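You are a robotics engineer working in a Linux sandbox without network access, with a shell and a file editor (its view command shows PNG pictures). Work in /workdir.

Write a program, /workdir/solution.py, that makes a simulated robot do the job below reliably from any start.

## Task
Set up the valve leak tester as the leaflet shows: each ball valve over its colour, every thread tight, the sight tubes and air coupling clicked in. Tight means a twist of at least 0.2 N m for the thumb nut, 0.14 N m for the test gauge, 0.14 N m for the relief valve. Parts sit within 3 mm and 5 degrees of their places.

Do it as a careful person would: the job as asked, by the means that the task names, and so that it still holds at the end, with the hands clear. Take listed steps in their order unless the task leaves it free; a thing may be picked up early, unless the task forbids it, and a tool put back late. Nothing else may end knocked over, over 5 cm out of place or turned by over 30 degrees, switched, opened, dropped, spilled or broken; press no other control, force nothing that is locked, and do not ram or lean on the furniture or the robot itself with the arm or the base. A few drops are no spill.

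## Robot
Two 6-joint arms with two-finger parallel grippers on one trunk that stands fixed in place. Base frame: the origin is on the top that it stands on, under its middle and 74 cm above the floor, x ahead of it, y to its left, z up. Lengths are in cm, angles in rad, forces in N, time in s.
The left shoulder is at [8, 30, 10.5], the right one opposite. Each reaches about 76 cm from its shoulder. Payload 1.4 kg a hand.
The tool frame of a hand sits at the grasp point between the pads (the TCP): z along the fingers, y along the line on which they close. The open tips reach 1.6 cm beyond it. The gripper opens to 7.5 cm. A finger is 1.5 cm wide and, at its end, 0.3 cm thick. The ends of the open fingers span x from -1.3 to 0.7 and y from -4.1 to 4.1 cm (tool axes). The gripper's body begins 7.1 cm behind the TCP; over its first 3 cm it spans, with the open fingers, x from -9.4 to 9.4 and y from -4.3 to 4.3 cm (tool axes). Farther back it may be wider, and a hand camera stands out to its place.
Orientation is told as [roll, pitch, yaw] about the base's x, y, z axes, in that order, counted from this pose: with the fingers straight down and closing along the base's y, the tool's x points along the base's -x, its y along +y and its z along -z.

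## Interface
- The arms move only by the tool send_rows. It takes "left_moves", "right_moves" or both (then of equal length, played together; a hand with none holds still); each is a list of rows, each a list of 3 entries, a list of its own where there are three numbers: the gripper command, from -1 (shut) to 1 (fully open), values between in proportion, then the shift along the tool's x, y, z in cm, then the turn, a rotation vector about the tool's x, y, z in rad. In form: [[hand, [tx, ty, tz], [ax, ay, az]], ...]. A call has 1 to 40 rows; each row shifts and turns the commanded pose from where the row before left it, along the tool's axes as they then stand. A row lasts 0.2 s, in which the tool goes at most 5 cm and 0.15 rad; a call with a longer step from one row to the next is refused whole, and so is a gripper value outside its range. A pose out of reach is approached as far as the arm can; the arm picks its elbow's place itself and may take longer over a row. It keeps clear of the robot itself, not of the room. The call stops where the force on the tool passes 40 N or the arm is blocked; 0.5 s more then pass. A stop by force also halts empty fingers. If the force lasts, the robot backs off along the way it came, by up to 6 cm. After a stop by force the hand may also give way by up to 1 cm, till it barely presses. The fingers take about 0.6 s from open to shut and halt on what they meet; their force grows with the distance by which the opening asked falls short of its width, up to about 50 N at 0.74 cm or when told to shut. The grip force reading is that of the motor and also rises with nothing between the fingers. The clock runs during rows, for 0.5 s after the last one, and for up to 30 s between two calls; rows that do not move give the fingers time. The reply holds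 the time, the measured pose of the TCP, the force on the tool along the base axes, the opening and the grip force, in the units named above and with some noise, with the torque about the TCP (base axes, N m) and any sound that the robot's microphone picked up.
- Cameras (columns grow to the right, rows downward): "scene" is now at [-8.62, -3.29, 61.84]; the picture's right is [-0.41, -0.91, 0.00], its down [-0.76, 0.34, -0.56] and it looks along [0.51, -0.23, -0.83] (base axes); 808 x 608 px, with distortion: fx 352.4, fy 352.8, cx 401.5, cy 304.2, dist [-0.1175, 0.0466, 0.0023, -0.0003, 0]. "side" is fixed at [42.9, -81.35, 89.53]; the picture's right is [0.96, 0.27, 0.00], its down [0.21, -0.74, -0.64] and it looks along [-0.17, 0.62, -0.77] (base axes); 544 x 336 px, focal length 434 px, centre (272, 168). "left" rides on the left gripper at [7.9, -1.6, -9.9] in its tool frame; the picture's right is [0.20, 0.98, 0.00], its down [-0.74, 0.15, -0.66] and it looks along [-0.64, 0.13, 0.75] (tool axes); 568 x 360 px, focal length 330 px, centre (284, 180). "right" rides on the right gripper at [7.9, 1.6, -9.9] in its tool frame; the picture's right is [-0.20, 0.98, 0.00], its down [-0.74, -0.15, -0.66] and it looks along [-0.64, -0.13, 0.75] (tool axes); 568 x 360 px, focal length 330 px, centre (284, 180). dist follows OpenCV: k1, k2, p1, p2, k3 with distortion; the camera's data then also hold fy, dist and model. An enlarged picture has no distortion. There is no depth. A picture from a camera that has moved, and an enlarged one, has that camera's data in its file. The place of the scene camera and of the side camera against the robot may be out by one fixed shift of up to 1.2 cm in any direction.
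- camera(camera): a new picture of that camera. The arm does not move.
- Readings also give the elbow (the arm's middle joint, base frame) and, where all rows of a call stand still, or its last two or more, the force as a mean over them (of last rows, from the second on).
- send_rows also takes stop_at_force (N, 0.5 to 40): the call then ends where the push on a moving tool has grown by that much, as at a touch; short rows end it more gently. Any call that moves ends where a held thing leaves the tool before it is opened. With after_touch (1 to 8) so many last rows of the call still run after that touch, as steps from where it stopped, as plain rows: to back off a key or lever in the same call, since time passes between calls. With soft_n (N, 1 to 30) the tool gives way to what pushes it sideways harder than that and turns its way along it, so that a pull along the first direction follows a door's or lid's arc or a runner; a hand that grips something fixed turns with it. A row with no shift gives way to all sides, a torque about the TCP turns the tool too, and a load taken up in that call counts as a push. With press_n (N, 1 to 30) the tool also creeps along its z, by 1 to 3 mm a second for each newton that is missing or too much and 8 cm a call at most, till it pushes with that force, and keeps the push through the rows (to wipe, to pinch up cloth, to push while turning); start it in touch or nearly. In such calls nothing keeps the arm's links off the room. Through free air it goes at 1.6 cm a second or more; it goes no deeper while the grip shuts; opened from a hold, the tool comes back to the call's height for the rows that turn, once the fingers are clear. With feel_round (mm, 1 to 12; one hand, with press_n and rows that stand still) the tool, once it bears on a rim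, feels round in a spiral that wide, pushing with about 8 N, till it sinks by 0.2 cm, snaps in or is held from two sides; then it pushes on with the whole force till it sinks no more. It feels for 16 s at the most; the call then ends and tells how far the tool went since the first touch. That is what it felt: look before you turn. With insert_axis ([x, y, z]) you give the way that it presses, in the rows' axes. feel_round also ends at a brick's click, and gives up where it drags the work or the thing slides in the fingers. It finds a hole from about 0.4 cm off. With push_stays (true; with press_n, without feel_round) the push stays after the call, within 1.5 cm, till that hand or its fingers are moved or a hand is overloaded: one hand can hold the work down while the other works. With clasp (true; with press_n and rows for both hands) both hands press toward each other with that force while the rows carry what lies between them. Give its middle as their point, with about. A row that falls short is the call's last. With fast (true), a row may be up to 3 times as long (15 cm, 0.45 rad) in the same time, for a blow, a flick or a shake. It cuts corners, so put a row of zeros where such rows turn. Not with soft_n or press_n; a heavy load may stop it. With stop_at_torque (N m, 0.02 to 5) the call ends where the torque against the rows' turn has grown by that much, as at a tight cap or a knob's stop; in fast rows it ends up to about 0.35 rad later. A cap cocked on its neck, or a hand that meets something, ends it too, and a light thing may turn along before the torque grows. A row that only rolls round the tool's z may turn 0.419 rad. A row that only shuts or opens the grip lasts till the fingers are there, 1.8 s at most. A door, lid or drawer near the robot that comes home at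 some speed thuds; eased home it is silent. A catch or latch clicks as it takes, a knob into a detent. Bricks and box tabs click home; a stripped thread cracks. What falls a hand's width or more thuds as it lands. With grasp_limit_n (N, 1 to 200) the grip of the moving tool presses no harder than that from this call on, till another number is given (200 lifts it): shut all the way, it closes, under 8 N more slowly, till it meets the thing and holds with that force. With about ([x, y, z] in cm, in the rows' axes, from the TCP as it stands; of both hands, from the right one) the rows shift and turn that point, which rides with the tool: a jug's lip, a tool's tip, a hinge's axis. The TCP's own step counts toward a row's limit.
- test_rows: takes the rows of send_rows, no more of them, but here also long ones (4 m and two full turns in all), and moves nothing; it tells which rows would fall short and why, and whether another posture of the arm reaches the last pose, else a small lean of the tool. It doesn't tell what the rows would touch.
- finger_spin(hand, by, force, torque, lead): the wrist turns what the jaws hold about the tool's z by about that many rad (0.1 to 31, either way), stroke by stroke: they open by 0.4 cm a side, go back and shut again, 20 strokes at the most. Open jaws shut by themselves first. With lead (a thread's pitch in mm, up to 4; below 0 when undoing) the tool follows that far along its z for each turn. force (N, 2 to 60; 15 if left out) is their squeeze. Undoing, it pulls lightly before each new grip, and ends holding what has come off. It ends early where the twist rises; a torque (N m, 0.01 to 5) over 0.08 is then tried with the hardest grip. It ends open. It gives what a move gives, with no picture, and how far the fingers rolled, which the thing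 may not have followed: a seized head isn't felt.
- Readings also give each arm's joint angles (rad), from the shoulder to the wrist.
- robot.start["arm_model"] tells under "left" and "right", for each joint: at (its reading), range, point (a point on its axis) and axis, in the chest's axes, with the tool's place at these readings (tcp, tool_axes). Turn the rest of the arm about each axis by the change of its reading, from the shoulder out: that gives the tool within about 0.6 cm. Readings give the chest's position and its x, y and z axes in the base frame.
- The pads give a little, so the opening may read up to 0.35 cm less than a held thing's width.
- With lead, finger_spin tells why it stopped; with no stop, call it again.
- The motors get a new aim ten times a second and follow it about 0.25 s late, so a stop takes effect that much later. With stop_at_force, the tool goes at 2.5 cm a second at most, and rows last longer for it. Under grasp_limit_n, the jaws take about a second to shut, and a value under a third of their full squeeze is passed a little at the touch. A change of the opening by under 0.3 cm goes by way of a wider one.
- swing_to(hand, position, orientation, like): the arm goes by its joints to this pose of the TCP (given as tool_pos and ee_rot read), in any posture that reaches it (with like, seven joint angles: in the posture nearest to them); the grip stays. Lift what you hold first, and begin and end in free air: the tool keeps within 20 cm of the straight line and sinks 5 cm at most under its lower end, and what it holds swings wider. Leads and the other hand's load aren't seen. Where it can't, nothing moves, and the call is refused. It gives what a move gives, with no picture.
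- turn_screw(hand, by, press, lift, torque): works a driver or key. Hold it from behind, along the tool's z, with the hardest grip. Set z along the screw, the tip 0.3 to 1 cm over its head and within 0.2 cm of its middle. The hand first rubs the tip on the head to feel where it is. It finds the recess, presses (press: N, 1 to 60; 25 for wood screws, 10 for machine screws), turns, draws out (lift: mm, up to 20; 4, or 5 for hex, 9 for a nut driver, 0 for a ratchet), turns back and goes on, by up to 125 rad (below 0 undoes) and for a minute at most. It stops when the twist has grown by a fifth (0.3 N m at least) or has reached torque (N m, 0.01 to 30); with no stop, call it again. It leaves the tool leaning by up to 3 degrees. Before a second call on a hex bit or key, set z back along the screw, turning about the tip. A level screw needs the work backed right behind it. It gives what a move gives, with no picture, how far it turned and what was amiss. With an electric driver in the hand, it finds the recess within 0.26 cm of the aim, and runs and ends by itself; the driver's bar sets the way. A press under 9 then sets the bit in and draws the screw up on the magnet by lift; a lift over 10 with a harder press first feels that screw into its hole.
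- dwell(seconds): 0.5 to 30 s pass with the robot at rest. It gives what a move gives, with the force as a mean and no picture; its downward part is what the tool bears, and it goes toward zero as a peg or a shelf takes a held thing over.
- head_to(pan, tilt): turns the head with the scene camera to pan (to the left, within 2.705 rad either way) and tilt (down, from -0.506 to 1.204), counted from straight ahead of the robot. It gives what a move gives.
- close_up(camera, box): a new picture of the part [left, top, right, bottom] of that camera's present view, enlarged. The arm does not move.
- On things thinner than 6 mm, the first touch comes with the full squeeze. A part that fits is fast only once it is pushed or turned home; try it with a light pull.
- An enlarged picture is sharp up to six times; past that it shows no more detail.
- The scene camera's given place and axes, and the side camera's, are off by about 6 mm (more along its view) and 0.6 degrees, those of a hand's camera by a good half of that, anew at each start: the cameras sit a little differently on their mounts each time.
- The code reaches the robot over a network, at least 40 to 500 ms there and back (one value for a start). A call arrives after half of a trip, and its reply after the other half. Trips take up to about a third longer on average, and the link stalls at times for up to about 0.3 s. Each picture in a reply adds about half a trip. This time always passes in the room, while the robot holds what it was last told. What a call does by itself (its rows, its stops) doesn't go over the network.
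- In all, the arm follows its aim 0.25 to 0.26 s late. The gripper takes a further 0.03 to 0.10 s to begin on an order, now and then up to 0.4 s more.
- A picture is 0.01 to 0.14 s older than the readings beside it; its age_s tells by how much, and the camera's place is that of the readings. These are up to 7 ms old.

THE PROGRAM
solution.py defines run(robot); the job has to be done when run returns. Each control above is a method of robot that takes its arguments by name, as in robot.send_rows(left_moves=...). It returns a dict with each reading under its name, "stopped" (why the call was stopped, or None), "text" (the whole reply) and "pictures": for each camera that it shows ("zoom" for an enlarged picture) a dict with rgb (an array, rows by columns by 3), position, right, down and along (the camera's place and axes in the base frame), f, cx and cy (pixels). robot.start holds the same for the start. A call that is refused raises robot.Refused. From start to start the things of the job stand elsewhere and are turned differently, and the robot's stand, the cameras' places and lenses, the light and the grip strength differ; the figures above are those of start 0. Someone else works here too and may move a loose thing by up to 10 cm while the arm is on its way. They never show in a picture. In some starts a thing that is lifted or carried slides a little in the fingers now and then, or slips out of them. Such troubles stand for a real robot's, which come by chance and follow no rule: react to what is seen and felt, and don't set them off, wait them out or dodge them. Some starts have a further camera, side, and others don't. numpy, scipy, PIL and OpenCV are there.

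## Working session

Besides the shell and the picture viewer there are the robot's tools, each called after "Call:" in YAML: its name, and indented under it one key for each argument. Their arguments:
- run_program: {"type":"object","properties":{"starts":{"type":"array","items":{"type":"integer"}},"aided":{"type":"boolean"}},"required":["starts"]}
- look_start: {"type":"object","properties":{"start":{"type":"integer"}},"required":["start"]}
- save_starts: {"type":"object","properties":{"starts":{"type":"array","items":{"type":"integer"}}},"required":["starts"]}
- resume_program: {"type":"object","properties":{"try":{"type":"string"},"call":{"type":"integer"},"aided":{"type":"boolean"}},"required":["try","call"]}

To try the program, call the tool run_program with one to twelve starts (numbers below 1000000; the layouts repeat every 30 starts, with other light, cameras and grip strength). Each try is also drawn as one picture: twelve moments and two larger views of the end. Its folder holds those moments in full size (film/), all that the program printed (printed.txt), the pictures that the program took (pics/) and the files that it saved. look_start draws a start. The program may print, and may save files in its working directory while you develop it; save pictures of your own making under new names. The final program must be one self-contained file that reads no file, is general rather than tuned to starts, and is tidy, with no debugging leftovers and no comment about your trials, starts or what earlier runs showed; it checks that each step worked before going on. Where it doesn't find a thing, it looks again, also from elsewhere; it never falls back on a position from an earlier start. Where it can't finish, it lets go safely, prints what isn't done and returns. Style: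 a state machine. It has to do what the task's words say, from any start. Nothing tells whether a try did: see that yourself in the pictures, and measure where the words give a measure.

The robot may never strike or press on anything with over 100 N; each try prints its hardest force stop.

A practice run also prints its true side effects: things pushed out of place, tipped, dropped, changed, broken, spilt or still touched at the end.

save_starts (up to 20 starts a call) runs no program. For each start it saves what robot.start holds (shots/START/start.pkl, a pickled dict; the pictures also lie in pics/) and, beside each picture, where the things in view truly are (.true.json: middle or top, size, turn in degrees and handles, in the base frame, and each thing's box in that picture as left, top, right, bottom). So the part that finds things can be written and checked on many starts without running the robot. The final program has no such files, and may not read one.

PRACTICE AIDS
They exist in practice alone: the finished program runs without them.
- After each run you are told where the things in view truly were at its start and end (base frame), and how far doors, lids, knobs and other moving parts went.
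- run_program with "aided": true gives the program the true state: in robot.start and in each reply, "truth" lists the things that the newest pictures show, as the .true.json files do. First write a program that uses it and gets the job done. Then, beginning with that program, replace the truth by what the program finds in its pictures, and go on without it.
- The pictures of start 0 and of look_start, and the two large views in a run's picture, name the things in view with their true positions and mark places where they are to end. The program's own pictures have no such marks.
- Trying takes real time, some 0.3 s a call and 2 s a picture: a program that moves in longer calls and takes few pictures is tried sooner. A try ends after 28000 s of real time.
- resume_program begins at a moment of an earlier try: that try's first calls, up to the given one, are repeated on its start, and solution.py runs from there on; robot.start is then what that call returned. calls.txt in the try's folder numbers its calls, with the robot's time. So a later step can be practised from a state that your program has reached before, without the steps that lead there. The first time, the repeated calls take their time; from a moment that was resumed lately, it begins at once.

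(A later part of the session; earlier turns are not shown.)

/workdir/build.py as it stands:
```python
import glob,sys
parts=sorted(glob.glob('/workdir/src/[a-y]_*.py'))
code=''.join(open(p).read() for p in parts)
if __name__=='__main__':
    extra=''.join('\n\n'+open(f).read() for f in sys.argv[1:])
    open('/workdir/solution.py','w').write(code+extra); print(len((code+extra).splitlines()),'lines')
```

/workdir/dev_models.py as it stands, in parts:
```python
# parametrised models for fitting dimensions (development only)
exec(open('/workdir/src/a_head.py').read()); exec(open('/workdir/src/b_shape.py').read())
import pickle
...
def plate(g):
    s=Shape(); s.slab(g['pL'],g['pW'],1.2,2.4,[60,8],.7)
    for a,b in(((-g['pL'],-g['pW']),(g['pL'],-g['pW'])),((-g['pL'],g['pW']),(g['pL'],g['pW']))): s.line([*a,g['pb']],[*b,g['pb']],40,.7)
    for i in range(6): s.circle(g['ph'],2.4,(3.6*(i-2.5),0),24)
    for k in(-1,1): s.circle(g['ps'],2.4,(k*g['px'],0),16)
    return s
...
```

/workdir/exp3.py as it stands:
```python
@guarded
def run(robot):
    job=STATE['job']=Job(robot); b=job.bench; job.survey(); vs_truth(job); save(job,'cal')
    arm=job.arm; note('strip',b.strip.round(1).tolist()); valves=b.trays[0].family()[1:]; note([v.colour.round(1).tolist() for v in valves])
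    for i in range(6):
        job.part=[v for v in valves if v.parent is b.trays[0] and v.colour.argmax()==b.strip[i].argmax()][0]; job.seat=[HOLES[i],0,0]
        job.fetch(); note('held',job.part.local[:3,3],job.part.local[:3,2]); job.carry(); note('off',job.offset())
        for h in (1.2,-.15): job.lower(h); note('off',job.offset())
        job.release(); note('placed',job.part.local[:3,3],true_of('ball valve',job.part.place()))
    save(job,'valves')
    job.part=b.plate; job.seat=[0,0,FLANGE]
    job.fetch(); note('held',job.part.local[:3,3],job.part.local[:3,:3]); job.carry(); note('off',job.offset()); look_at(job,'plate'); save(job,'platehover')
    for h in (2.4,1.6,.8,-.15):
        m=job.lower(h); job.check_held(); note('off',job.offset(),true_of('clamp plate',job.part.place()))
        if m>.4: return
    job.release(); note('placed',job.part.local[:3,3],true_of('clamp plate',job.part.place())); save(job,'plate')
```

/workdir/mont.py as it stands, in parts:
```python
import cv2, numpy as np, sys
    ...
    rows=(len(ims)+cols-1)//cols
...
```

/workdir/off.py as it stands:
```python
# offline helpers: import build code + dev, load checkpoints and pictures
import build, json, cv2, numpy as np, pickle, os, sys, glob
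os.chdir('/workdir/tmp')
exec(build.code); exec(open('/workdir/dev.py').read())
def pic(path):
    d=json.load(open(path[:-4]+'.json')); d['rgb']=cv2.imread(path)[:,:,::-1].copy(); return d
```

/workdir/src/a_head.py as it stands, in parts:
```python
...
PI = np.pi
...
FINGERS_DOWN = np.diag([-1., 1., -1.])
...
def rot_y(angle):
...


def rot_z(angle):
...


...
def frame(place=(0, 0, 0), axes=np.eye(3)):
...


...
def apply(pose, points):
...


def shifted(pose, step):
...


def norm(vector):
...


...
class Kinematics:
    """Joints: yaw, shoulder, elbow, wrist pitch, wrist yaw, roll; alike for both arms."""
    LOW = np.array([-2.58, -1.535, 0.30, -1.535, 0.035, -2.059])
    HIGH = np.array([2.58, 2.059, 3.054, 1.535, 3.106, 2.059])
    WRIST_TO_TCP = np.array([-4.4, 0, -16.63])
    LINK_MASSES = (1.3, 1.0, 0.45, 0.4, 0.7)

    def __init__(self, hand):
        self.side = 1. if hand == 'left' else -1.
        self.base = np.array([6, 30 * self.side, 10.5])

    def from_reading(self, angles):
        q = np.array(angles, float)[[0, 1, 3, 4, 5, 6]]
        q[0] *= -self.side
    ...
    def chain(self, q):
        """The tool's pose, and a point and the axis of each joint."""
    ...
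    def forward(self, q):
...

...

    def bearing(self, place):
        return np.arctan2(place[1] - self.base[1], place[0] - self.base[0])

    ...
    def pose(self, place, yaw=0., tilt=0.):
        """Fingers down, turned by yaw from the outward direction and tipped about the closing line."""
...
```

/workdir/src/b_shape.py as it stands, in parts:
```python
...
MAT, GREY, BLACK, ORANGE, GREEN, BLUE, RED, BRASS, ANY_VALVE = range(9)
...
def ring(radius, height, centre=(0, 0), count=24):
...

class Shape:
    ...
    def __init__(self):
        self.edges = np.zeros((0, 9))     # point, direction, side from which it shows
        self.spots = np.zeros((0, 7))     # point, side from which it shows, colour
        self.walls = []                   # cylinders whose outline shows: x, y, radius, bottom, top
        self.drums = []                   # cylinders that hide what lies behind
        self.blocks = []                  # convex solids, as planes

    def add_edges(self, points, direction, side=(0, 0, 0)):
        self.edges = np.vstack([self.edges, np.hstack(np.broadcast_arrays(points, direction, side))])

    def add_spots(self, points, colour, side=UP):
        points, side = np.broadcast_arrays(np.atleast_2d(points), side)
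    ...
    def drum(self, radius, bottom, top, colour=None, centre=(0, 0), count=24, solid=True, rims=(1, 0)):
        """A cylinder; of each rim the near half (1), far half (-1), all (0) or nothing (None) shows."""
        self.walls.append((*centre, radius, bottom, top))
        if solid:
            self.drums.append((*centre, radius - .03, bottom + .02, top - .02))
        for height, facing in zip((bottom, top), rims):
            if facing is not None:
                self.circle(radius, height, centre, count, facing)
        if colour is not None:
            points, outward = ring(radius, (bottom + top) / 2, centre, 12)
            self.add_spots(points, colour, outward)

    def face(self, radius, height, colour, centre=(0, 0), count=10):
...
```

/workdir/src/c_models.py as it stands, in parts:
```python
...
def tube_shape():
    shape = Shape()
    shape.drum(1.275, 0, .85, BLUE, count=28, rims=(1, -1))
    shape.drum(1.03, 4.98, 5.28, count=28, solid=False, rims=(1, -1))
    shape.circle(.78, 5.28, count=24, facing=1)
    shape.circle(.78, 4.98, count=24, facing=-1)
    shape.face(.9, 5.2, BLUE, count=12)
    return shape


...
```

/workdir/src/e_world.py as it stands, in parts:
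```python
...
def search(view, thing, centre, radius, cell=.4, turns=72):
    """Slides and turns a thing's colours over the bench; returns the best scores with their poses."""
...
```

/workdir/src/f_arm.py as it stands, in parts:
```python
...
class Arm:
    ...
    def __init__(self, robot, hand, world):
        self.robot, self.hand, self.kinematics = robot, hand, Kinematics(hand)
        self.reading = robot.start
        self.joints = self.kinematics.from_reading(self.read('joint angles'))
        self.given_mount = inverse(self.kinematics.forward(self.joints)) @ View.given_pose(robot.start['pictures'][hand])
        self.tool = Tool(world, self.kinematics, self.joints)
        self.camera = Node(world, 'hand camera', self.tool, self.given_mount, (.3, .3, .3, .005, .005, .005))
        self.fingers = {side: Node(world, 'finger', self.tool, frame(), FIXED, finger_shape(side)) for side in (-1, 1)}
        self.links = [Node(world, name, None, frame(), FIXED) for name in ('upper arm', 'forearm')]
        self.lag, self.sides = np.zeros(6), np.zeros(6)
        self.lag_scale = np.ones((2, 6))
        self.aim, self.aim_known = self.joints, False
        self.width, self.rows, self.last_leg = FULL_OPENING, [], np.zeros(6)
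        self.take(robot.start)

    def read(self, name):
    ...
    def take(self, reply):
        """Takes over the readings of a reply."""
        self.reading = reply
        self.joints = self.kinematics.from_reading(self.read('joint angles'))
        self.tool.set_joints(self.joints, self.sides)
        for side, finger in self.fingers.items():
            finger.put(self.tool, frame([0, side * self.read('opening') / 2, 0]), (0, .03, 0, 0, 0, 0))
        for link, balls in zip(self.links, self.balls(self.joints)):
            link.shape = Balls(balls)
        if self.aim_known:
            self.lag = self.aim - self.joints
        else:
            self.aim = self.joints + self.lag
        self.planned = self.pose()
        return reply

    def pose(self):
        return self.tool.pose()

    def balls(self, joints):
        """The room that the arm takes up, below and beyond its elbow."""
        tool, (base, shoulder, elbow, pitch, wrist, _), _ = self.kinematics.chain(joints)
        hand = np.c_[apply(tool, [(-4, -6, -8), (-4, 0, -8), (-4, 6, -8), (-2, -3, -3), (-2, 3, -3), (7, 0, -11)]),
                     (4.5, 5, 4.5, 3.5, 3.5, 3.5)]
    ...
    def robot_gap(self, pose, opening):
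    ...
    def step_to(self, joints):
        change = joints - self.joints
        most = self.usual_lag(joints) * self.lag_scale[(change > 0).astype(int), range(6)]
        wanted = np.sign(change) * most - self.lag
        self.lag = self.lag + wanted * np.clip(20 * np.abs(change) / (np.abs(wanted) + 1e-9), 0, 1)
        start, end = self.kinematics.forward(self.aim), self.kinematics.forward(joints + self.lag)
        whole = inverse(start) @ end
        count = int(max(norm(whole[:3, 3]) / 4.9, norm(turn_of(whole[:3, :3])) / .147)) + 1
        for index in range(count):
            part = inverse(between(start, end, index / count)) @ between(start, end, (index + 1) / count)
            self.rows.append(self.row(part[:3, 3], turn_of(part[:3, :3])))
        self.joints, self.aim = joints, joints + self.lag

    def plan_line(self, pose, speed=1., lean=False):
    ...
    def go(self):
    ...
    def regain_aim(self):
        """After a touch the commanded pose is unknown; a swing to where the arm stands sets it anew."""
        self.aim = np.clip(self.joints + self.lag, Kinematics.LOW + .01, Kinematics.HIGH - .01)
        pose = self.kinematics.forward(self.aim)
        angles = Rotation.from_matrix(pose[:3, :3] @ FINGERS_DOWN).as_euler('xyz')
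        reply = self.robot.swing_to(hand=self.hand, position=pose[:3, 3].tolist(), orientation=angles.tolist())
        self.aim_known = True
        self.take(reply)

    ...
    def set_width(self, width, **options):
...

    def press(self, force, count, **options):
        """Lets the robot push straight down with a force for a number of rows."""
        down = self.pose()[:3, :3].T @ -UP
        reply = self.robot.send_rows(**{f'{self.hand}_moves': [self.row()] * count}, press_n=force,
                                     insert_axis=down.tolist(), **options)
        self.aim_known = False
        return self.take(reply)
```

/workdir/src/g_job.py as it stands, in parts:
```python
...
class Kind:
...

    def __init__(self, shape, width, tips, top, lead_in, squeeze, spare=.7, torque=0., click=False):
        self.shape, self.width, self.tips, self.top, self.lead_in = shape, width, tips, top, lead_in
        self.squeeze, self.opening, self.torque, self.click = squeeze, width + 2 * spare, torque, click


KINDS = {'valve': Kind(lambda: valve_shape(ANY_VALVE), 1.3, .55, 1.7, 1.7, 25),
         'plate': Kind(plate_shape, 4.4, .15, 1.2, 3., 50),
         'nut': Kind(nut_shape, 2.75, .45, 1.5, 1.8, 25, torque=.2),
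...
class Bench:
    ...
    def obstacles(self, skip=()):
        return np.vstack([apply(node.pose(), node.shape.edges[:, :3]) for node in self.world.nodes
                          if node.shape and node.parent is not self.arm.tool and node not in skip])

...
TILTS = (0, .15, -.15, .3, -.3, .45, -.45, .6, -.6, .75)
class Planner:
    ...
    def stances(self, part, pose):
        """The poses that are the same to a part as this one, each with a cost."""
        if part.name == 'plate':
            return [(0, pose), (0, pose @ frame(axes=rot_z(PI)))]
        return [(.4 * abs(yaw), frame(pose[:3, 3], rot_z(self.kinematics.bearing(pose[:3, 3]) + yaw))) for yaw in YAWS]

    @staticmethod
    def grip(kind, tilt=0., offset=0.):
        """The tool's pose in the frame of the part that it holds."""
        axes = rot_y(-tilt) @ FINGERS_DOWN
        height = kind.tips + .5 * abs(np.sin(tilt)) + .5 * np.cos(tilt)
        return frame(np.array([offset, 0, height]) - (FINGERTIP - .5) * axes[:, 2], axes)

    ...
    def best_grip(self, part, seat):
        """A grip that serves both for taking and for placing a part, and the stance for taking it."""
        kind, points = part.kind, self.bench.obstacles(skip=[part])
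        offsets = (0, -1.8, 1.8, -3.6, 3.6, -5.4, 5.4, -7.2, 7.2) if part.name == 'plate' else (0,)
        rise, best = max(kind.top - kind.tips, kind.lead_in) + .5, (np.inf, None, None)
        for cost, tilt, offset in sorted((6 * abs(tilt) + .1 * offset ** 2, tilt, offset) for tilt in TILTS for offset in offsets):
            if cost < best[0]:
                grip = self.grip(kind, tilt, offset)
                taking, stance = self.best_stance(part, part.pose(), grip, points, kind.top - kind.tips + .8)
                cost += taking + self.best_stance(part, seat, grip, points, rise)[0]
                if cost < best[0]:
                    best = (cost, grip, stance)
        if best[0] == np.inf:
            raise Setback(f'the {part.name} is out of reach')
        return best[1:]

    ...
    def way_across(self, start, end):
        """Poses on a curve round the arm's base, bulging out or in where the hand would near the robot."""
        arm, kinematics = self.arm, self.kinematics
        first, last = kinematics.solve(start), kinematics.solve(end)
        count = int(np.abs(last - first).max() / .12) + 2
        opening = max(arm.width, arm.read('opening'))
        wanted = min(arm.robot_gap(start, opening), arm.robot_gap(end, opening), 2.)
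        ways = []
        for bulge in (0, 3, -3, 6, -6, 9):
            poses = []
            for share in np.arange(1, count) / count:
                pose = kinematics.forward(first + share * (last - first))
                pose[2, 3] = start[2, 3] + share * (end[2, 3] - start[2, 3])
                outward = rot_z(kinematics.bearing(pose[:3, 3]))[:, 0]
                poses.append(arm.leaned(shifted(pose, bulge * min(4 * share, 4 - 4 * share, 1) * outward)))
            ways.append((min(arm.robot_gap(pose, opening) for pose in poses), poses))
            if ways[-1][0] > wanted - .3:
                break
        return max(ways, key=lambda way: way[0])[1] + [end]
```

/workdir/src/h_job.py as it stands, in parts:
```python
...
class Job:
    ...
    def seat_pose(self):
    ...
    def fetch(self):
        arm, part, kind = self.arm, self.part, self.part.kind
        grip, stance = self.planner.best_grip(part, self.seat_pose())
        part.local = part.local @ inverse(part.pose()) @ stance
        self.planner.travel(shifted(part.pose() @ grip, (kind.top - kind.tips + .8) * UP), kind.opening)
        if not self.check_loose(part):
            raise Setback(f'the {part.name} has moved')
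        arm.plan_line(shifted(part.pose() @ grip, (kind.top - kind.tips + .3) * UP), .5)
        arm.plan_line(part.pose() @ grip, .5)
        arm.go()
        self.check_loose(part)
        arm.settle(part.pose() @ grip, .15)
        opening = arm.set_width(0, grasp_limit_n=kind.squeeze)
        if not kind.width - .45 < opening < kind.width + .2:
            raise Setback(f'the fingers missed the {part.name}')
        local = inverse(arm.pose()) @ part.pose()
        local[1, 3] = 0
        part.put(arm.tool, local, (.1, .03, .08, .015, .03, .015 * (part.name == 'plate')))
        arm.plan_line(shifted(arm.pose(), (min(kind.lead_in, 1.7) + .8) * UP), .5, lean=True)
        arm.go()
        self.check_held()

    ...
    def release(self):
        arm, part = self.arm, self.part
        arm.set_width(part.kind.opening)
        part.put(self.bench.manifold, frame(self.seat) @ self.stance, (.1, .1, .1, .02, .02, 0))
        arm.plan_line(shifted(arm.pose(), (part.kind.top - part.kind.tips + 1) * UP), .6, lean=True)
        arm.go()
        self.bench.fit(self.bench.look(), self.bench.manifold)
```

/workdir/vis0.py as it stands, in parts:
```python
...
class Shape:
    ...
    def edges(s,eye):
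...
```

```bash
cd /workdir/runs; grep -v "search" 013_start1/log.txt | cut -c1-250 | tail -32 | head -18; echo; grep -v "search" 013_start3/log.txt | cut -c1-330 | tail -42 | head -28; grep "strip\|vs truth" 013_start*/log.txt | cut -c1-400
```

```text
[48 77] fit 27 manifold 2 0.840 rate [  0.84   1.   227.  ] moved [ 0.02 -0.02  0.  ] 0.1s
[48 77] off [-0.06  -0.015  2.055]
[49 77]   send_rows 4  t 79.300 F [1.0, 0.5, 0.9] M [-0.08, 0.02, -0.02] o 1.180 20.200
[49 79]    miss [ 0.03  0.03 -0.01] deg [0.  0.  0.4] lag [-6  5  9 -6  7  6] at [25.4 39.2  6.2]
[49 79] off [0.027 0.027 1.194]
[50 79]   send_rows 5  t 81.000 F [0.1, 1.8, 5.4] M [-0.03, -0.03, 0.03] o 1.180 21.000
[50 81]    miss [0.13 0.   0.2 ] deg [ 0.1 -0.3 -0.1] lag [ -3  10  14 -10  -6  -8] at [25.5 39.2  5. ]
[50 81] off [0.131 0.003 0.052]
[51 81]   send_rows 1  t 82.400 F [-1.2, 0.6, 0.2] M [0.01, 0.02, 0.01] o 2.680 0.000
[52 82]   send_rows 5  t 84.100 F [0.1, 0.6, -1.0] M [0.04, -0.01, 0.05] o 2.680 0.100
[52 84]    miss [-0.01 -0.03 -0.07] deg [-0.2 -0.  -0.4] lag [ -4 -12 -10   7  -2  -1] at [25.4 39.2  7.1]
[53 84] fit 28 manifold 3 0.840 rate [  0.84   0.98 280.  ] moved [-0.    0.02  0.  ] 0.1s
[53 84] placed [-5.384  0.063  0.04 ] {'name': 'ball valve', 'centre': [25.7, 39.4, 2.8], 'size': [2.7, 2.7, 3.4], 'yaw': 152.0, 'tilt': 0, 'foot_top_z': [1.1, 4.5]}
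[54 84]   send_rows 15  t 87.400 F [1.5, 1.5, 5.3] M [0.12, 0.04, -0.12] o 2.890 0.200 stops so far: 1, the hardest at 40 N stopped in row 11 (left hand): the force on the tool passed its limit at 40 N (the readings are from after the stop); the comm
[54 87]    miss [  8.71 -13.54   0.5 ] deg [-22.3  -8.8  -1.2] lag [ 5 11 10 -7  8 -7] at [24.1 49.6  6.9]
[54 87] Traceback (most recent call last):
  File "solution.py", line 1542, in run
    try: f(Spy(robot))

[120 236] off [0.066 0.02  0.071]
[121 236]   send_rows 1  t 237.900 F [0.3, 0.2, 5.6] M [-0.01, 0.02, 0.0] o 2.690 0.100
[122 238]   send_rows 5  t 240.000 F [-0.6, 0.6, -1.7] M [-0.02, -0.02, 0.02] o 2.690 0.000
[122 240]    miss [-0.03 -0.05  0.02] deg [-0.1  0.1 -0.2] lag [ 0 -7 -8  5  8  5] at [16.2 24.8  7.2]
[123 240] fit 49 manifold 7 0.790 rate [  0.79   1.   277.  ] moved [-0.05 -0.1  -0.08] 0.2s
[123 240] placed [8.944 0.023 0.037] {'name': 'ball valve', 'centre': [15.7, 25.0, 2.8], 'size': [2.7, 2.7, 3.4], 'yaw': 141.0, 'tilt': 0, 'foot_top_z': [1.1, 4.5]}
[123 240] checkpoint valves
[124 240]   send_rows 25  t 247.800 F [0.2, 0.1, 1.7] M [-0.03, 0.05, 0.04] o 5.800 0.100
[124 248]    miss [-0.17 -0.13 -0.41] deg [-0.3  0.6  0.2] lag [ -4   8  13 -11   9  -8] at [32.6 27.   4.6]
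[125 248] fit 50 plate 1 0.810 rate [  0.81   1.   154.  ] moved [-0.03  0.14 -0.27] 0.0s
[126 248]   send_rows 6  t 250.900 F [-0.5, 1.0, 3.0] M [-0.07, 0.05, -0.01] o 5.800 0.000
[126 251]    miss [-0.1   0.05 -0.23] deg [ 0.   0.2 -0.1] lag [ 3 12  6 -5  7 -2] at [32.8 27.2  2.9]
[127 251] fit 51 plate 1 0.820 rate [  0.82   1.   134.  ] moved [ 0.03  0.04 -0.14] 0.0s
[128 251]   send_rows 1 {'grasp_limit_n': 50} t 253.800 F [-2.4, 1.4, 0.5] M [-0.24, 0.02, 0.04] o 4.400 54.200
[129 254]   send_rows 5  t 255.700 F [-0.9, -0.9, -5.5] M [-0.1, -0.05, 0.01] o 4.400 53.700
[129 256]    miss [-0.38 -0.22 -0.73] deg [-1.1  1.1  0.1] lag [  1 -20 -20  17  32   0] at [32.5 27.1  4.8]
[130 256] fit 52 plate 1 0.880 rate [  0.88   1.   134.  ] moved [-0.02 -0.06 -0.15] 0.1s
[130 256] fit 52 manifold 7 0.700 rate [ 0.7  1.  93. ] moved [0.01 0.04 0.04] 0.1s
[130 256] held [ 3.172 -0.008  3.041] [[-0.956 -0.001  0.294]
 [-0.001  1.    -0.   ]
 [-0.294 -0.    -0.956]]
[131 256]   send_rows 40  t 266.300 F [4.9, 15.8, 2.5] M [0.47, 0.5, -2.26] o 4.730 54.400
[132 256]   send_rows 17  t 270.800 F [-6.6, 23.4, 3.5] M [0.38, 0.74, -3.67] o 5.630 54.400
[132 271]    miss [ 0.28 13.83 -0.96] deg [ 31.6  -1.4 -26.2] lag [  -2   17   77  412 -297  455] at [16.9 50.6  8.3]
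[133 271] fit 53 plate 1 0.000 rate [  0.1    0.41 134.  ] moved [0. 0. 0.] 0.0s
[133 271] fit 53 manifold 7 0.000 rate [ 0.03  0.99 34.  ] moved [0. 0. 0.] 0.1s
[134 271]   send_rows 26  t 276.500 F [0.0, 0.3, -0.2] M [-0.08, 0.02, 0.04] o 0.000 39.800 stopped in row 19 (left hand): the held thing left the tool; the commanded pose is now the measured one
[134 276]    miss [-0.57  6.22 -0.96] deg [ 14.4  -0.  -14.9] lag [  3 -12  19  11  -8   6] at [16.1 43.6  7.5]
013_start1/log.txt:[21 36] vs truth plate[-0.2, -0.0, -0.0] nut[-0.2, -0.1, -0.0] valve[-0.2, 0.1, 0.0] valve[-0.1, 0.1, 0.0] valve[-0.2, -0.0, 0.0] valve[-0.1, -0.0, 0.0] valve[-0.2, 0.0, 0.0] valve[-0.2, 0.0, 0.0] tube[-0.2, -0.1, 0.0] tube[-0.3, -0.1, 0.0] tube[-0.3, -0.0, 0.0] tube[-0.3, 0.0, 0.0] tube[-0.3, -0.0, 0.0] tube[-0.3, -0.0, 0.0] relie[-0.3, -0.1, -0.0] gauge[-0.4, -0.1, -0.0]
013_start1/log.txt:[21 36] strip [[0.0, 2.0, 0.0], [2.0, 0.0, 0.0], [0.0, 0.0, 2.0], [0.0, 0.0, 2.0], [0.0, 2.0, 0.0], [2.0, 0.0, 0.0]]
013_start3/log.txt:[19 44] vs truth plate[0.9, -0.2, 0.0] nut[1.3, -0.1, -0.0] nut[1.1, -0.1, -0.0] valve[1.3, 0.1, 0.0] valve[1.3, 0.1, 0.0] valve[1.2, 0.1, 0.0] valve[1.3, 0.1, 0.0] valve[1.2, 0.2, 0.0] valve[1.2, 0.1, 0.0] tube[0.7, 0.0, 0.0] tube[0.7, -0.0, 0.0] tube[0.7, 0.0, 0.0] tube[0.6, 0.0, 0.0] tube[0.6, 0.0, 0.0] tube[0.6, 0.0, 0.0] gauge[0.7, -0.2, -0.0]
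013_start3/log.txt:[19 44] strip [[0.0, 1.0, 0.0], [1.0, 0.0, 0.0], [0.0, 0.0, 1.0], [0.0, 0.0, 1.0], [0.0, 1.0, 0.0], [1.0, 0.0, 0.0]]
```

View /workdir/runs/013_start3/film.png

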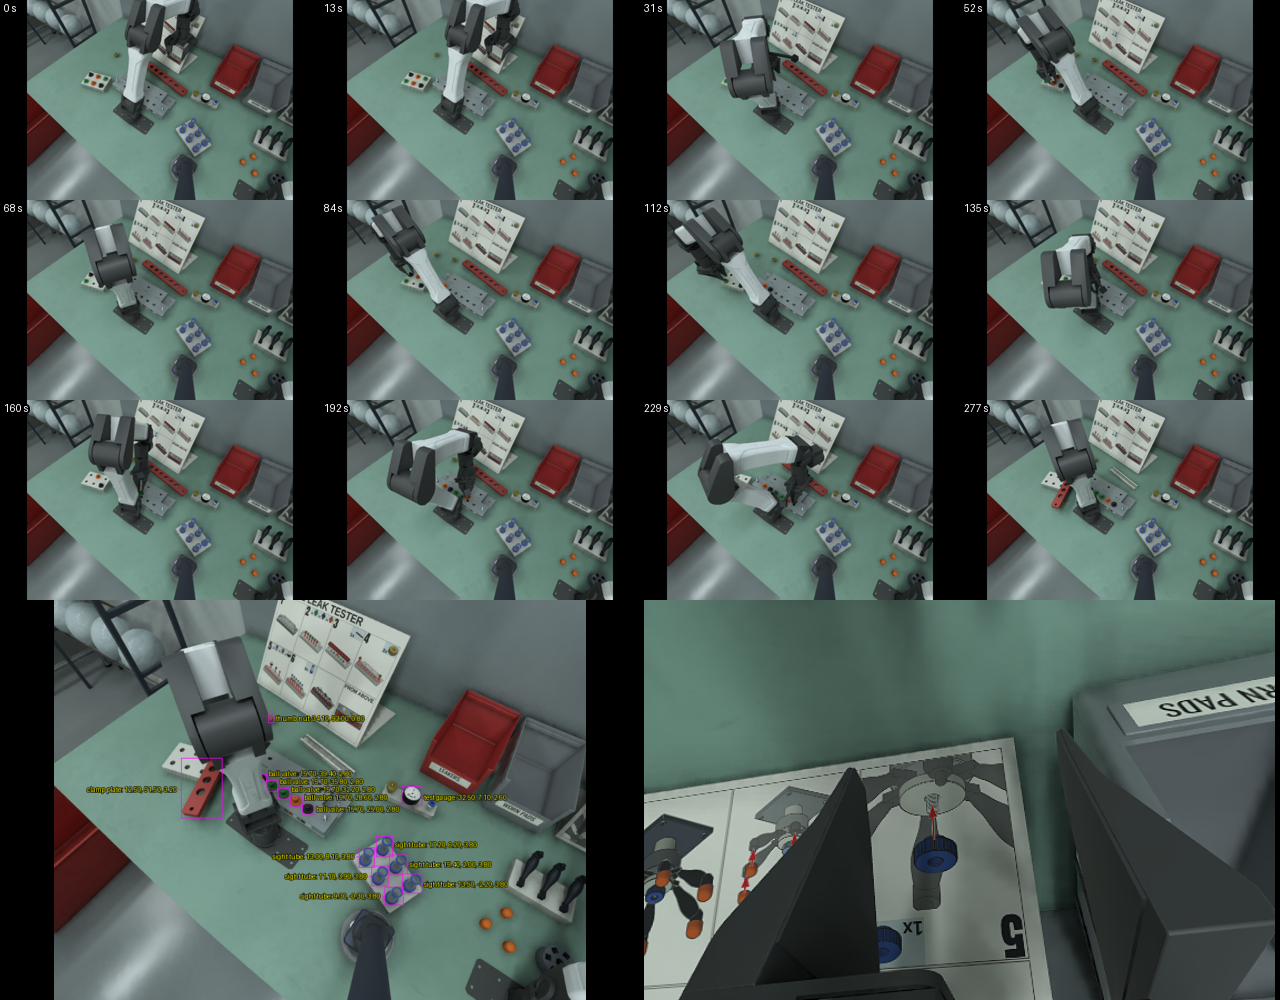

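```bash
cd /workdir; cat > t6.py <<'E'
exec(open('/workdir/off.py').read())
import re
A=[];B=[]
for R,hand in (('013_start3','left'),('012_start6','right'),('013_start1','left')):
    K=Kinematics(hand); L=[json.loads(l) for l in open(f'/workdir/runs/{R}/lag.txt')]; T=open(f'/workdir/runs/{R}/log.txt').read().split('\n')
    S=[T[i-1] for i,l in enumerate(T) if '    miss' in l]
    for l,s in zip(L,S):
        if 'stopped' in s: continue
        F,M=[np.array(eval(x)) for x in re.search(r'F (\[.*?\]) M (\[.*?\])',s).groups()]
        tool,o,ax=K.chain(np.array(l[2])); tau=np.cross(ax,tool[:3,3]-o)@F/100+ax@M
        A.append(l[5]);B.append(tau)
A=np.array(A);B=np.array(B)
for j in range(6):
    m=np.abs(A).max(1)<.1; k=np.polyfit(A[m,j],B[m,j],1); print(j,k,np.std(B[m,j]-np.polyval(k,A[m,j])),np.std(B[m,j]),'big',B[~m,j]/A[~m,j])
E
python3 t6.py; grep -h "stopped in row" runs/013_start1/log.txt | cut -c100-600
```

```text
0 [-17.828  -0.028] 0.14792452105855242 0.17004135587688848 big [-25.118]
1 [-26.571  -0.112] 0.2683600956962481 0.37303081391962195 big [-62.104]
2 [-42.858  -0.071] 0.3922176938823882 0.5520890550704904 big [-71.548]
3 [-11.186  -0.078] 0.27461649001064525 0.28628933619550595 big [-9.626]
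4 [-4.316 -0.013] 0.13492007358010163 0.13758011007226534 big [-10.175]
5 [-3.962  0.005] 0.04442807941720162 0.04927581143308381 big [-9.739]
: 1, the hardest at 40 N stopped in row 11 (left hand): the force on the tool passed its limit at 40 N (the readings are from after the stop); the commanded pose is now the measured one
```

```bash
cd /workdir; python3 - <<'E'
p='src/b_shape.py'; s=open(p).read()
s=s.replace("""        self.blocks = [] ""","""        self.bumps = np.zeros((0, 3))     # points that the gripper has to keep away from
        self.blocks = [] """)
s=s.replace("""        self.edges = np.vstack([self.edges, np.hstack(np.broadcast_arrays(points, direction, side))])
""","""        self.edges = np.vstack([self.edges, np.hstack(np.broadcast_arrays(points, direction, side))])
        self.bumps = np.vstack([self.bumps, points[::2]])
""")
s=s.replace("""        self.walls.append((*centre, radius, bottom, top))
""","""        self.walls.append((*centre, radius, bottom, top))
        self.bumps = np.vstack([self.bumps] + [ring(radius, height, centre, 10)[0] for height in np.arange(top, bottom, -1)])
""")
open(p,'w').write(s)
p='src/c_models.py'; s=open(p).read()
s=s.replace("""    shape.face(.9, 5.2, BLUE, count=12)
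""","""    shape.face(.9, 5.2, BLUE, count=12)
    shape.bumps = np.vstack([shape.bumps] + [ring(1., height, count=10)[0] for height in (2, 3, 4)])
""")
open(p,'w').write(s)
p='src/a_head.py'; s=open(p).read()
s=s.replace("""    LINK_MASSES""","""    GIVE = 1 / np.array([8000, 8000, 8000, 1000, 1000, 1000])
    LINK_MASSES""").replace("""    def bearing(self""","""    def yielding(self, q, force, point):
        \"\"\"How far the soft joints give way to an upward force on a point of the tool.\"\"\"
        tool, points, axes = self.chain(q)
        return self.GIVE * force * np.cross(axes, apply(tool, point) - points)[:, 2]

    def bearing(self""")
open(p,'w').write(s)
p='src/f_arm.py'; s=open(p).read()
s=s.replace("""        self.aim, self.aim_known""","""        self.load, self.load_point = 0., np.zeros(3)
        self.aim, self.aim_known""",1)
s=s.replace("""            self.lag = self.aim - self.joints
        else:
            self.aim = self.joints + self.lag
""","""            self.lag += self.aim - self.aim_for(self.joints)
        else:
            self.aim = self.aim_for(self.joints)
""")
s=s.replace("""    def pose(self):
        return self.tool.pose()
""","""    def pose(self):
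        return self.tool.pose()

    def aim_for(self, joints):
        \"\"\"The command that holds these joint angles against friction and the upward force on the tool.\"\"\"
        return joints + self.lag - self.kinematics.yielding(joints, self.load, self.load_point)
""")
s=s.replace("""        start, end = self.kinematics.forward(self.aim), self.kinematics.forward(joints + self.lag)
""","""        start, end = self.kinematics.forward(self.aim), self.kinematics.forward(self.aim_for(joints))
""").replace("self.joints, self.aim = joints, joints + self.lag","self.joints, self.aim = joints, self.aim_for(joints)")
s=s.replace("np.clip(self.joints + self.lag, Kin","np.clip(self.aim_for(self.joints), Kin")
s=s.replace("""    def press(self""","""    def plan_load(self, load, rows=4):
        \"\"\"Queues rows that build up a downward push (or take up a weight, if below 0) where the tool stands.\"\"\"
        if not self.aim_known:
            self.regain_aim()
        for self.load in np.linspace(self.load, load, rows + 1)[1:]:
            self.step_to(self.joints)

    def press(self""")
open(p,'w').write(s)

p='src/g_job.py'; s=open(p).read()
s=s.replace("apply(node.pose(), node.shape.edges[:, :3])","apply(node.pose(), node.shape.bumps)")
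s=s.replace("spare=.7, torque=0., click=False):","spare=.7, torque=0., click=False, weight=0.):").replace("        self.squeeze, self.opening,","        self.weight = weight\n        self.squeeze, self.opening,").replace("1.2, 3., 50),","1.2, 3., 50, weight=2.3),")
s=s.replace("return [(0, pose), (0, pose @ frame(axes=rot_z(PI)))]","return [(0, pose)]")
s=s.replace('''    def grip(kind, tilt=0., offset=0.):
        """The tool's pose in the frame of the part that it holds."""
        axes = rot_y(-tilt) @ FINGERS_DOWN''','''    def grip(kind, tilt=0., offset=0., turn=0.):
        """The tool's pose in the frame of the part that it holds."""
        axes = rot_z(turn) @ rot_y(-tilt) @ FINGERS_DOWN''')
s=s.replace('''        offsets = (0, -1.8, 1.8, -3.6, 3.6, -5.4, 5.4, -7.2, 7.2) if part.name == 'plate' else (0,)
''','''        ways = product(TILTS, np.arange(-4, 5) * 1.8, (0, PI)) if part.name == 'plate' else product(TILTS, [0], [0])
''').replace('''        for cost, tilt, offset in sorted((6 * abs(tilt) + .1 * offset ** 2, tilt, offset) for tilt in TILTS for offset in offsets):
            if cost < best[0]:
                grip = self.grip(kind, tilt, offset)''','''        for cost, way in sorted((6 * abs(way[0]) + .1 * way[1] ** 2, way) for way in ways):
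            if cost < best[0]:
                grip = self.grip(kind, *way)''')
s=s.replace('''        wanted = min(arm.robot_gap(start, opening), arm.robot_gap(end, opening), 2.)
''','''
        def gap(pose):
            own = arm.robot_gap(pose, opening)
            if self.bench.plate.parent is not arm.tool:
                return own
            rim = apply(pose @ self.bench.plate.local, self.bench.plate.shape.bumps)[:, :2]
            return min(own, norm(rim - kinematics.base[:2]).min() - 5.5, norm(rim).min() - 6)
        wanted = min(gap(start), gap(end), 2.)
''').replace("ways.append((min(arm.robot_gap(pose, opening) for pose in poses), poses))","ways.append((min(gap(pose) for pose in poses), poses))")
open(p,'w').write(s)

p='src/h_job.py'; s=open(p).read()
s=s.replace("""        grip, stance = self.planner.best_grip(part, self.seat_pose())
""","""        if part.name == 'plate' and part.pose()[:3, 0] @ self.seat_pose()[:3, 0] < 0:
            part.local = part.local @ frame(axes=rot_z(PI))
        grip, stance = self.planner.best_grip(part, self.seat_pose())
""")
s=s.replace("""        arm.plan_line(shifted(arm.pose(), (min(kind.lead_in""","""        arm.load_point = local[:3, 3]
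        arm.plan_load(-kind.weight, 2)
        arm.plan_line(shifted(arm.pose(), (min(kind.lead_in""")
s=s.replace("""        arm.set_width(part.kind.opening)
""","""        if arm.load:
            arm.plan_load(0, 2)
            arm.go()
        arm.set_width(part.kind.opening)
""")
open(p,'w').write(s)
E
python3 build.py dev.py exp3.py
```

```text
1601 lines
```

Call:
run_program:
  starts: [1,3,6]
  aided: true

```text
start 1: the program ran to its end; ended at 232 s after 152 calls; force stops 0; side effects: none; picture: runs/014_start1/film.png
truly, at the start (base frame, cm): ball valve middle [17.1, 58.0, 2.3], turned -166.0 degrees; ball valve middle [20.4, 63.5, 2.3], turned -166.0 degrees; ball valve middle [22.7, 54.6, 2.3], turned -166.0 degrees; ball valve middle [16.0, 62.4, 2.3], turned -166.0 degrees; ball valve middle [21.5, 59.1, 2.3], turned -166.0 degrees; ball valve middle [18.2, 53.5, 2.3], turned -166.0 degrees; clamp plate middle [41.5, 36.0, 1.8], turned -83.0 degrees; thumb nut middle [29.1, 58.5, 0.8], turned 159.0 degrees; sight tube middle [20.9, 10.2, 3.8], turned -154.0 degrees; sight tube middle [23.0, 6.0, 3.8], turned -154.0 degrees; sight tube middle [25.0, 1.9, 3.8], turned -154.0 degrees; sight tube middle [25.1, 12.2, 3.8], turned -154.0 degrees; sight tube middle [27.1, 8.0, 3.8], turned -154.0 degrees; sight tube middle [29.1, 3.9, 3.8], turned -154.0 degrees; test gauge middle [40.7, 3.8, 2.6], turned -61.0 degrees; relief valve middle [38.2, 8.2, 2.7], turned -61.0 degrees
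truly, at the end (base frame, cm): ball valve middle [25.7, 43.0, 2.8], turned 169.0 degrees; ball valve middle [25.7, 39.4, 2.8], turned 152.0 degrees; ball valve middle [25.7, 32.2, 2.8], turned 144.0 degrees; ball valve middle [25.7, 35.8, 2.8], turned 126.0 degrees; ball valve middle [25.7, 28.6, 2.8], turned 128.0 degrees; ball valve middle [25.7, 25.0, 2.8], turned 126.0 degrees; clamp plate middle [25.7, 34.1, 3.7], turned -90.0 degrees; thumb nut middle [41.0, 55.9, 0.8], turned 152.0 degrees; sight tube middle [20.9, 10.2, 3.8], turned -154.0 degrees; sight tube middle [23.0, 6.0, 3.8], turned -154.0 degrees; sight tube middle [25.0, 1.9, 3.8], turned -154.0 degrees; sight tube middle [25.1, 12.2, 3.8], turned -154.0 degrees; sight tube middle [27.1, 8.0, 3.8], turned -154.0 degrees; sight tube middle [29.1, 3.9, 3.8], turned -154.0 degrees; test gauge middle [40.7, 3.8, 2.6], turned -61.0 degrees; relief valve middle [38.2, 8.2, 2.7], turned -61.0 degrees

start 3: the program ran to its end; ended at 281 s after 139 calls; force stops 0; side effects: tester plate is still touched; picture: runs/014_start3/film.png
truly, at the start (base frame, cm): ball valve middle [7.8, 58.0, 2.3], turned -164.0 degrees; ball valve middle [10.9, 63.7, 2.3], turned -164.0 degrees; ball valve middle [13.5, 54.8, 2.3], turned -164.0 degrees; ball valve middle [6.5, 62.4, 2.3], turned -164.0 degrees; ball valve middle [12.2, 59.3, 2.3], turned -164.0 degrees; ball valve middle [9.1, 53.5, 2.3], turned -164.0 degrees; clamp plate middle [32.8, 31.4, 1.8], turned -101.0 degrees; thumb nut middle [31.3, 64.9, 0.8], turned 141.0 degrees; thumb nut middle [34.1, 53.0, 0.8], turned -171.0 degrees; sight tube middle [13.0, 8.1, 3.8], turned 156.0 degrees; sight tube middle [11.1,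 3.9, 3.8], turned 156.0 degrees; sight tube middle [9.3, -0.3, 3.8], turned 156.0 degrees; sight tube middle [17.2, 6.2, 3.8], turned 156.0 degrees; sight tube middle [15.4, 2.0, 3.8], turned 156.0 degrees; sight tube middle [13.5, -2.2, 3.8], turned 156.0 degrees; test gauge middle [32.5, 7.1, 2.6], turned -83.0 degrees
truly, at the end (base frame, cm): ball valve middle [15.7, 28.6, 2.8], turned 145.0 degrees; ball valve middle [15.7, 25.0, 2.8], turned 133.0 degrees; ball valve middle [15.7, 35.8, 2.8], turned -176.0 degrees; ball valve middle [15.7, 32.2, 2.8], turned 151.0 degrees; ball valve middle [15.7, 43.0, 2.8], turned -179.0 degrees; ball valve middle [15.7, 39.4, 2.8], turned -162.0 degrees; clamp plate middle [17.2, 35.6, 5.8], turned -87.0 degrees; thumb nut middle [31.3, 64.9, 0.8], turned 141.0 degrees; thumb nut middle [34.1, 53.0, 0.8], turned -171.0 degrees; sight tube middle [13.0, 8.1, 3.8], turned 156.0 degrees; sight tube middle [11.1, 3.9, 3.8], turned 156.0 degrees; sight tube middle [9.3, -0.3, 3.8], turned 156.0 degrees; sight tube middle [17.2, 6.2, 3.8], turned 156.0 degrees; sight tube middle [15.4, 2.0, 3.8], turned 156.0 degrees; sight tube middle [13.5, -2.2, 3.8], turned 156.0 degrees; test gauge middle [32.5, 7.1, 2.6], turned -83.0 degrees

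start 6: the program ran to its end; ended at 220 s after 156 calls; force stops 0; side effects: none; picture: runs/014_start6/film.png
truly, at the start (base frame, cm): ball valve middle [10.1, -15.5, 2.3], turned -106.0 degrees; ball valve middle [7.0, -9.7, 2.3], turned -106.0 degrees; ball valve middle [15.9, -12.4, 2.3], turned -106.0 degrees; ball valve middle [5.7, -14.2, 2.3], turned -106.0 degrees; ball valve middle [11.5, -11.1, 2.3], turned -106.0 degrees; ball valve middle [14.6, -16.8, 2.3], turned -106.0 degrees; clamp plate middle [42.5, -3.4, 1.8], turned -31.0 degrees; thumb nut middle [17.6, 13.9, 0.8], turned -141.0 degrees; thumb nut middle [15.2, 4.9, 0.8], turned -156.0 degrees; sight tube middle [39.6, -31.0, 3.8], turned -169.0 degrees; sight tube middle [40.5, -35.5, 3.8], turned -169.0 degrees; sight tube middle [41.3, -40.0, 3.8], turned -169.0 degrees; sight tube middle [44.1, -30.1, 3.8], turned -169.0 degrees; sight tube middle [45.0, -34.6, 3.8], turned -169.0 degrees; sight tube middle [45.8, -39.1, 3.8], turned -169.0 degrees; test gauge middle [61.4, -24.3, 2.6], turned -39.0 degrees
truly, at the end (base frame, cm): ball valve middle [23.1, -8.0, 2.8], turned -109.0 degrees; ball valve middle [25.6, -10.5, 2.8], turned -70.0 degrees; ball valve middle [30.7, -15.7, 2.8], turned -127.0 degrees; ball valve middle [28.2, -13.1, 2.8], turned -122.0 degrees; ball valve middle [33.3, -18.2, 2.8], turned -138.0 degrees; ball valve middle [35.9, -20.7, 2.8], turned -147.0 degrees; clamp plate middle [29.5, -14.4, 3.7], turned -45.0 degrees; thumb nut middle [17.6, 13.9, 0.8], turned -141.0 degrees; thumb nut middle [15.2, 4.9, 0.8], turned -156.0 degrees; sight tube middle [39.6, -31.0, 3.8], turned -169.0 degrees; sight tube middle [40.5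, -35.5, 3.8], turned -169.0 degrees; sight tube middle [41.3, -40.0, 3.8], turned -169.0 degrees; sight tube middle [44.1, -30.1, 3.8], turned -169.0 degrees; sight tube middle [45.0, -34.6, 3.8], turned -169.0 degrees; sight tube middle [45.8, -39.1, 3.8], turned -169.0 degrees; test gauge middle [61.4, -24.3, 2.6], turned -39.0 degrees
```

```bash
cd /workdir/runs; for s in 3 1; do sed -n '/checkpoint valves/,$p' 014_start$s/log.txt | sed 's/send_rows/rows/; s/name.*centre.//; s/.size.*yaw./yaw/' | cut -c1-190 | grep -v "fit.*0.[789]..* rate" ; echo; done; python3 ../mont.py ../tmp/m.jpg 3 640 014_start3/z_plate.png 014_start1/z_plate.png 014_start6/z_plate.png $(ls 014_start3/v0*.jpg | tail -3)
```

```text
[119 238] checkpoint valves
[120 238]   rows 19  t 244.800 F [0.3, 0.5, 1.4] M [-0.02, 0.05, -0.02] o 5.770 0.000
[120 245]    miss [ 0.    0.11 -0.03] deg [-0.  -0.2  0.2] lag [ 0 10  9 -6  2  9] at [34.6 36.4  4.9]
[122 245]   rows 6  t 248.000 F [-1.2, 0.3, 1.3] M [0.02, 0.07, -0.02] o 5.770 0.000
[122 248]    miss [-0.04 -0.04 -0.09] deg [-0.  -0.1  0.3] lag [-5 11  4 -3 -7  3] at [34.7 36.3  3. ]
[124 248]   rows 1 {'grasp_limit_n': 50} t 250.800 F [0.7, -0.6, 2.8] M [0.06, 0.09, 0.02] o 4.370 53.800
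[125 251]   rows 7  t 253.300 F [-0.1, 0.0, -5.0] M [0.11, -0.06, -0.02] o 4.370 53.900
[125 253]    miss [-0.03 -0.15 -0.27] deg [-0.2  0.4 -0.2] lag [ -1 -20 -13  10  -7   2] at [34.8 36.2  5.3]
[126 253] held [5.231 0.004 1.951] [[ 1.     0.004 -0.004]
 [ 0.004 -1.    -0.006]
 [-0.004  0.006 -1.   ]]
[127 253]   rows 21  t 259.600 F [2.4, 4.1, 1.8] M [-0.42, 0.08, 0.32] o 4.370 54.300
[127 260]    miss [1.21 1.35 0.16] deg [ 2.2 -2.5  2.4] lag [ -7   2  26  46  12 -39] at [17.7 40.4  9.4]
[128 260] fit 53 plate 1 0.000 rate [  0.42   0.96 148.  ] moved [0. 0. 0.] 0.0s
[129 260]   rows 6  t 263.100 F [1.9, 6.4, 2.1] M [-0.44, 0.08, 0.34] o 4.370 53.600
[129 263]    miss [1.38 1.55 0.35] deg [ 3.4 -3.   2.2] lag [ -9  -2  33  72   8 -43] at [17.9 40.5  8.7]
[130 263] fit 54 plate 1 0.670 rate [  0.67   0.94 148.  ] moved [ 0.01 -0.01 -0.01] 0.0s
[131 263]   rows 10  t 267.400 F [2.6, 5.0, 0.5] M [-0.29, 0.09, 0.36] o 4.370 54.600
[131 267]    miss [ 1.23  1.48 -0.07] deg [ 3.1 -2.6  2.8] lag [ -4   8  26  84  -6 -54] at [17.8 40.5  8. ]
[132 267]   rows 9  t 270.300 F [2.6, 5.4, 1.3] M [-0.39, 0.1, 0.49] o 4.370 54.000
[132 270]    miss [ 1.25  1.49 -0.22] deg [ 2.7 -2.4  2.9] lag [-17   0  26  88  11 -57] at [17.8 40.6  7.9]
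[133 270]   rows 8  t 272.900 F [2.8, 6.4, -0.4] M [-0.34, 0.06, 0.54] o 4.370 53.600
[133 273]    miss [ 1.32  1.48 -0.11] deg [ 3.1 -2.9  2.8] lag [-18  -4  24  93  14 -59] at [17.9 40.5  8. ]
[133 273] off [1.586 1.497 2.853]
[135 273] checkpoint platehover
[136 273]   rows 6  t 276.800 F [0.5, 5.7, 7.4] M [-0.1, 0.11, 0.56] o 4.370 53.800
[136 277]    miss [1.38 1.49 0.4 ] deg [ 3.3 -3.   2.7] lag [-15  15  43  74  16 -63] at [17.9 40.5  7.7]
[137 277] off [1.625 1.521 2.383] {': [17.2, 35.6, 5.8], yaw: -87.0, 'tilt': 4, 'foot_top_z': [4.3, 7.4]}
[138 277]   rows 6  t 280.100 F [0.8, 6.5, 14.8] M [0.1, 0.16, 0.61] o 4.370 54.100
[138 280]    miss [1.34 1.59 1.  ] deg [ 3.4 -3.   2.8] lag [-21  23  67  50  14 -60] at [17.9 40.6  7.6]
[139 280] off [1.64  1.589 2.255] {': [17.2, 35.6, 5.8], yaw: -87.0, 'tilt': 4, 'foot_top_z': [4.3, 7.4]}

[121 190] checkpoint valves
[122 190]   rows 24  t 196.800 F [0.3, -0.2, 2.4] M [0.04, 0.07, -0.02] o 5.780 0.000
[122 197]    miss [-0.22  0.33 -0.54] deg [-0.1  0.7  0.5] lag [ -4  13  -2   3 -10  10] at [40.8 36.5  4.5]
[124 197]   rows 6  t 199.000 F [0.0, 0.4, 0.8] M [0.0, 0.02, -0.03] o 5.780 0.300
[124 199]    miss [-0.15  0.04 -0.32] deg [-0.3  0.4  0.3] lag [-10  15  -3   3  -3   7] at [41.  36.2  2.9]
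[126 199]   rows 4  t 200.800 F [-0.1, -0.1, -0.8] M [0.03, -0.01, 0.03] o 5.780 0.100
[126 201]    miss [-0.06  0.2   0.07] deg [ 0.1 -0.  -0.2] lag [-11  -6 -14   8   6   3] at [41.1 36.3  3.3]
[127 201]   rows 3  t 202.000 F [3.0, 1.6, 0.9] M [0.04, 0.03, -0.02] o 5.780 0.000
[127 202]    miss [-0.05  0.15 -0.05] deg [ 0.1 -0.1 -0.2] lag [-12 -11   3  -1  -6  15] at [41.1 36.3  3.1]
[128 202]   rows 3  t 203.300 F [0.9, 1.9, -0.6] M [0.06, 0.03, -0.01] o 5.780 0.200
[128 203]    miss [-0.14  0.02 -0.02] deg [0.  0.1 0.1] lag [-11  -7 -11  12  -6  11] at [41.1 36.1  3.2]
[129 203]   rows 1 {'grasp_limit_n': 50} t 204.700 F [0.9, 2.0, 0.0] M [-0.08, 0.03, -0.03] o 4.390 47.300
[130 205]   rows 7  t 206.800 F [-0.3, -0.5, -6.1] M [-0.03, -0.04, -0.03] o 4.390 47.400
[130 207]    miss [-0.11 -0.05 -0.51] deg [-0.3  0.8  0. ] lag [-11 -23 -19  13  -3  11] at [41.  36.1  5.2]
[131 207] held [-0.152  0.     2.101] [[ 0.959 -0.002  0.284]
 [ 0.    -1.    -0.009]
 [ 0.284  0.009 -0.959]]
[132 207]   rows 21  t 212.400 F [1.2, -0.6, -2.4] M [-0.06, 0.01, 0.0] o 4.390 47.500
[132 212]    miss [-0.14  0.32 -0.33] deg [0.4 0.4 0. ] lag [-4  6  0  8 -5  3] at [25.1 34.6  9. ]
[134 212]   rows 4  t 214.200 F [0.3, 0.5, -1.5] M [-0.03, 0.05, -0.04] o 4.390 47.700
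[134 214]    miss [-0.17  0.17 -0.35] deg [0.3 0.7 0.1] lag [-13   2  -2   3 -18  10] at [25.1 34.4  8.1]
[136 214]   rows 5  t 216.300 F [0.7, 0.3, -4.9] M [0.06, -0.01, -0.02] o 4.390 47.500
[136 216]    miss [-0.14  0.23 -0.16] deg [ 0.5  0.4 -0.4] lag [-13 -14 -11  13 -22   2] at [25.2 34.5  8.2]
[137 216]   rows 4  t 217.700 F [1.6, 2.3, -2.5] M [0.03, 0.01, -0.06] o 4.390 47.500
[137 218]    miss [-0.23  0.12 -0.18] deg [ 0.5  0.5 -0.3] lag [-11 -12   0  13 -24  14] at [25.1 34.3  8.2]
[138 218]   rows 4  t 219.200 F [0.3, -0.9, -4.6] M [0.06, 0.0, -0.06] o 4.390 47.100
[138 219]    miss [-0.11  0.3  -0.05] deg [0.8 0.2 0.1] lag [ -3  -9 -17  13 -25  13] at [25.2 34.5  8.3]
[138 219] off [-0.114  0.301  3.196]
[140 219] checkpoint platehover
[141 219]   rows 4  t 221.200 F [-0.5, 0.4, -1.7] M [-0.03, 0.05, -0.02] o 4.390 47.100
[141 221]    miss [-0.02  0.   -0.17] deg [-0.2  0.3  0.2] lag [-13   3   1   1 -11  11] at [25.3 34.2  7.3]
[142 221] off [0.035 0.061 2.27 ] {': [25.7, 34.1, 5.8], yaw: -90.0, 'tilt': 1, 'foot_top_z': [5.2, 6.5]}
[143 221]   rows 4  t 223.100 F [0.5, 0.7, -1.7] M [-0.03, 0.06, 0.15] o 4.390 47.100
[143 223]    miss [-0.03 -0.03 -0.13] deg [-0.1  0.2 -0.1] lag [-11   3   1   1 -12  -4] at [25.3 34.2  6.6]
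[144 223] off [0.028 0.03  1.47 ] {': [25.7, 34.0, 5.0], yaw: -90.0, 'tilt': 1, 'foot_top_z': [4.4, 5.7]}
[145 223]   rows 4  t 224.900 F [1.0, -0.9, -2.9] M [0.05, 0.08, 0.08] o 4.390 47.600
[145 225]    miss [-0.05  0.1  -0.18] deg [-0.4  0.1  0.4] lag [-5  0 -1  3 -7 -1] at [25.2 34.3  5.7]
[146 225] off [-0.001  0.095  0.649] {': [25.7, 34.1, 4.2], yaw: -90.0, 'tilt': 1, 'foot_top_z': [3.5, 4.9]}
[147 225]   rows 4  t 226.800 F [-2.0, 1.2, 3.9] M [-0.07, 0.1, -0.03] o 4.390 47.600
[147 227]    miss [ 0.01 -0.04  0.29] deg [-0.2 -0.2  0.1] lag [-14  12   7 -12  12  13] at [25.3 34.2  5.3]
[148 227] off [-0.     0.04   0.116] {': [25.7, 34.1, 3.7], yaw: -90.0, 'tilt': 1, 'foot_top_z': [3.1, 4.4]}
[149 227]   rows 3  t 228.600 F [-0.6, 1.8, 5.0] M [-0.03, 0.16, -0.08] o 4.390 47.500
[149 229]    miss [-0.01  0.06 -0.09] deg [ 0.1  0.2 -0. ] lag [-14  11   7 -10  10  13] at [25.3 34.3  5.2]
[150 229]   rows 1  t 229.700 F [-1.1, 0.3, 2.0] M [-0.04, 0.02, -0.02] o 5.780 0.200
[151 230]   rows 5  t 231.300 F [0.0, 0.2, -2.4] M [-0.01, -0.08, -0.01] o 5.780 0.100
[151 231]    miss [0.06 0.03 0.09] deg [ 0.1 -0.2  0.1] lag [-12  -8 -17  11   9  10] at [25.3 34.2  7.1]
[152 231] placed [-0.029  0.011  0.322] {': [25.7, 34.1, 3.7], yaw: -90.0, 'tilt': 0, 'foot_top_z': [3.1, 4.3]}
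[152 231] checkpoint plate
```

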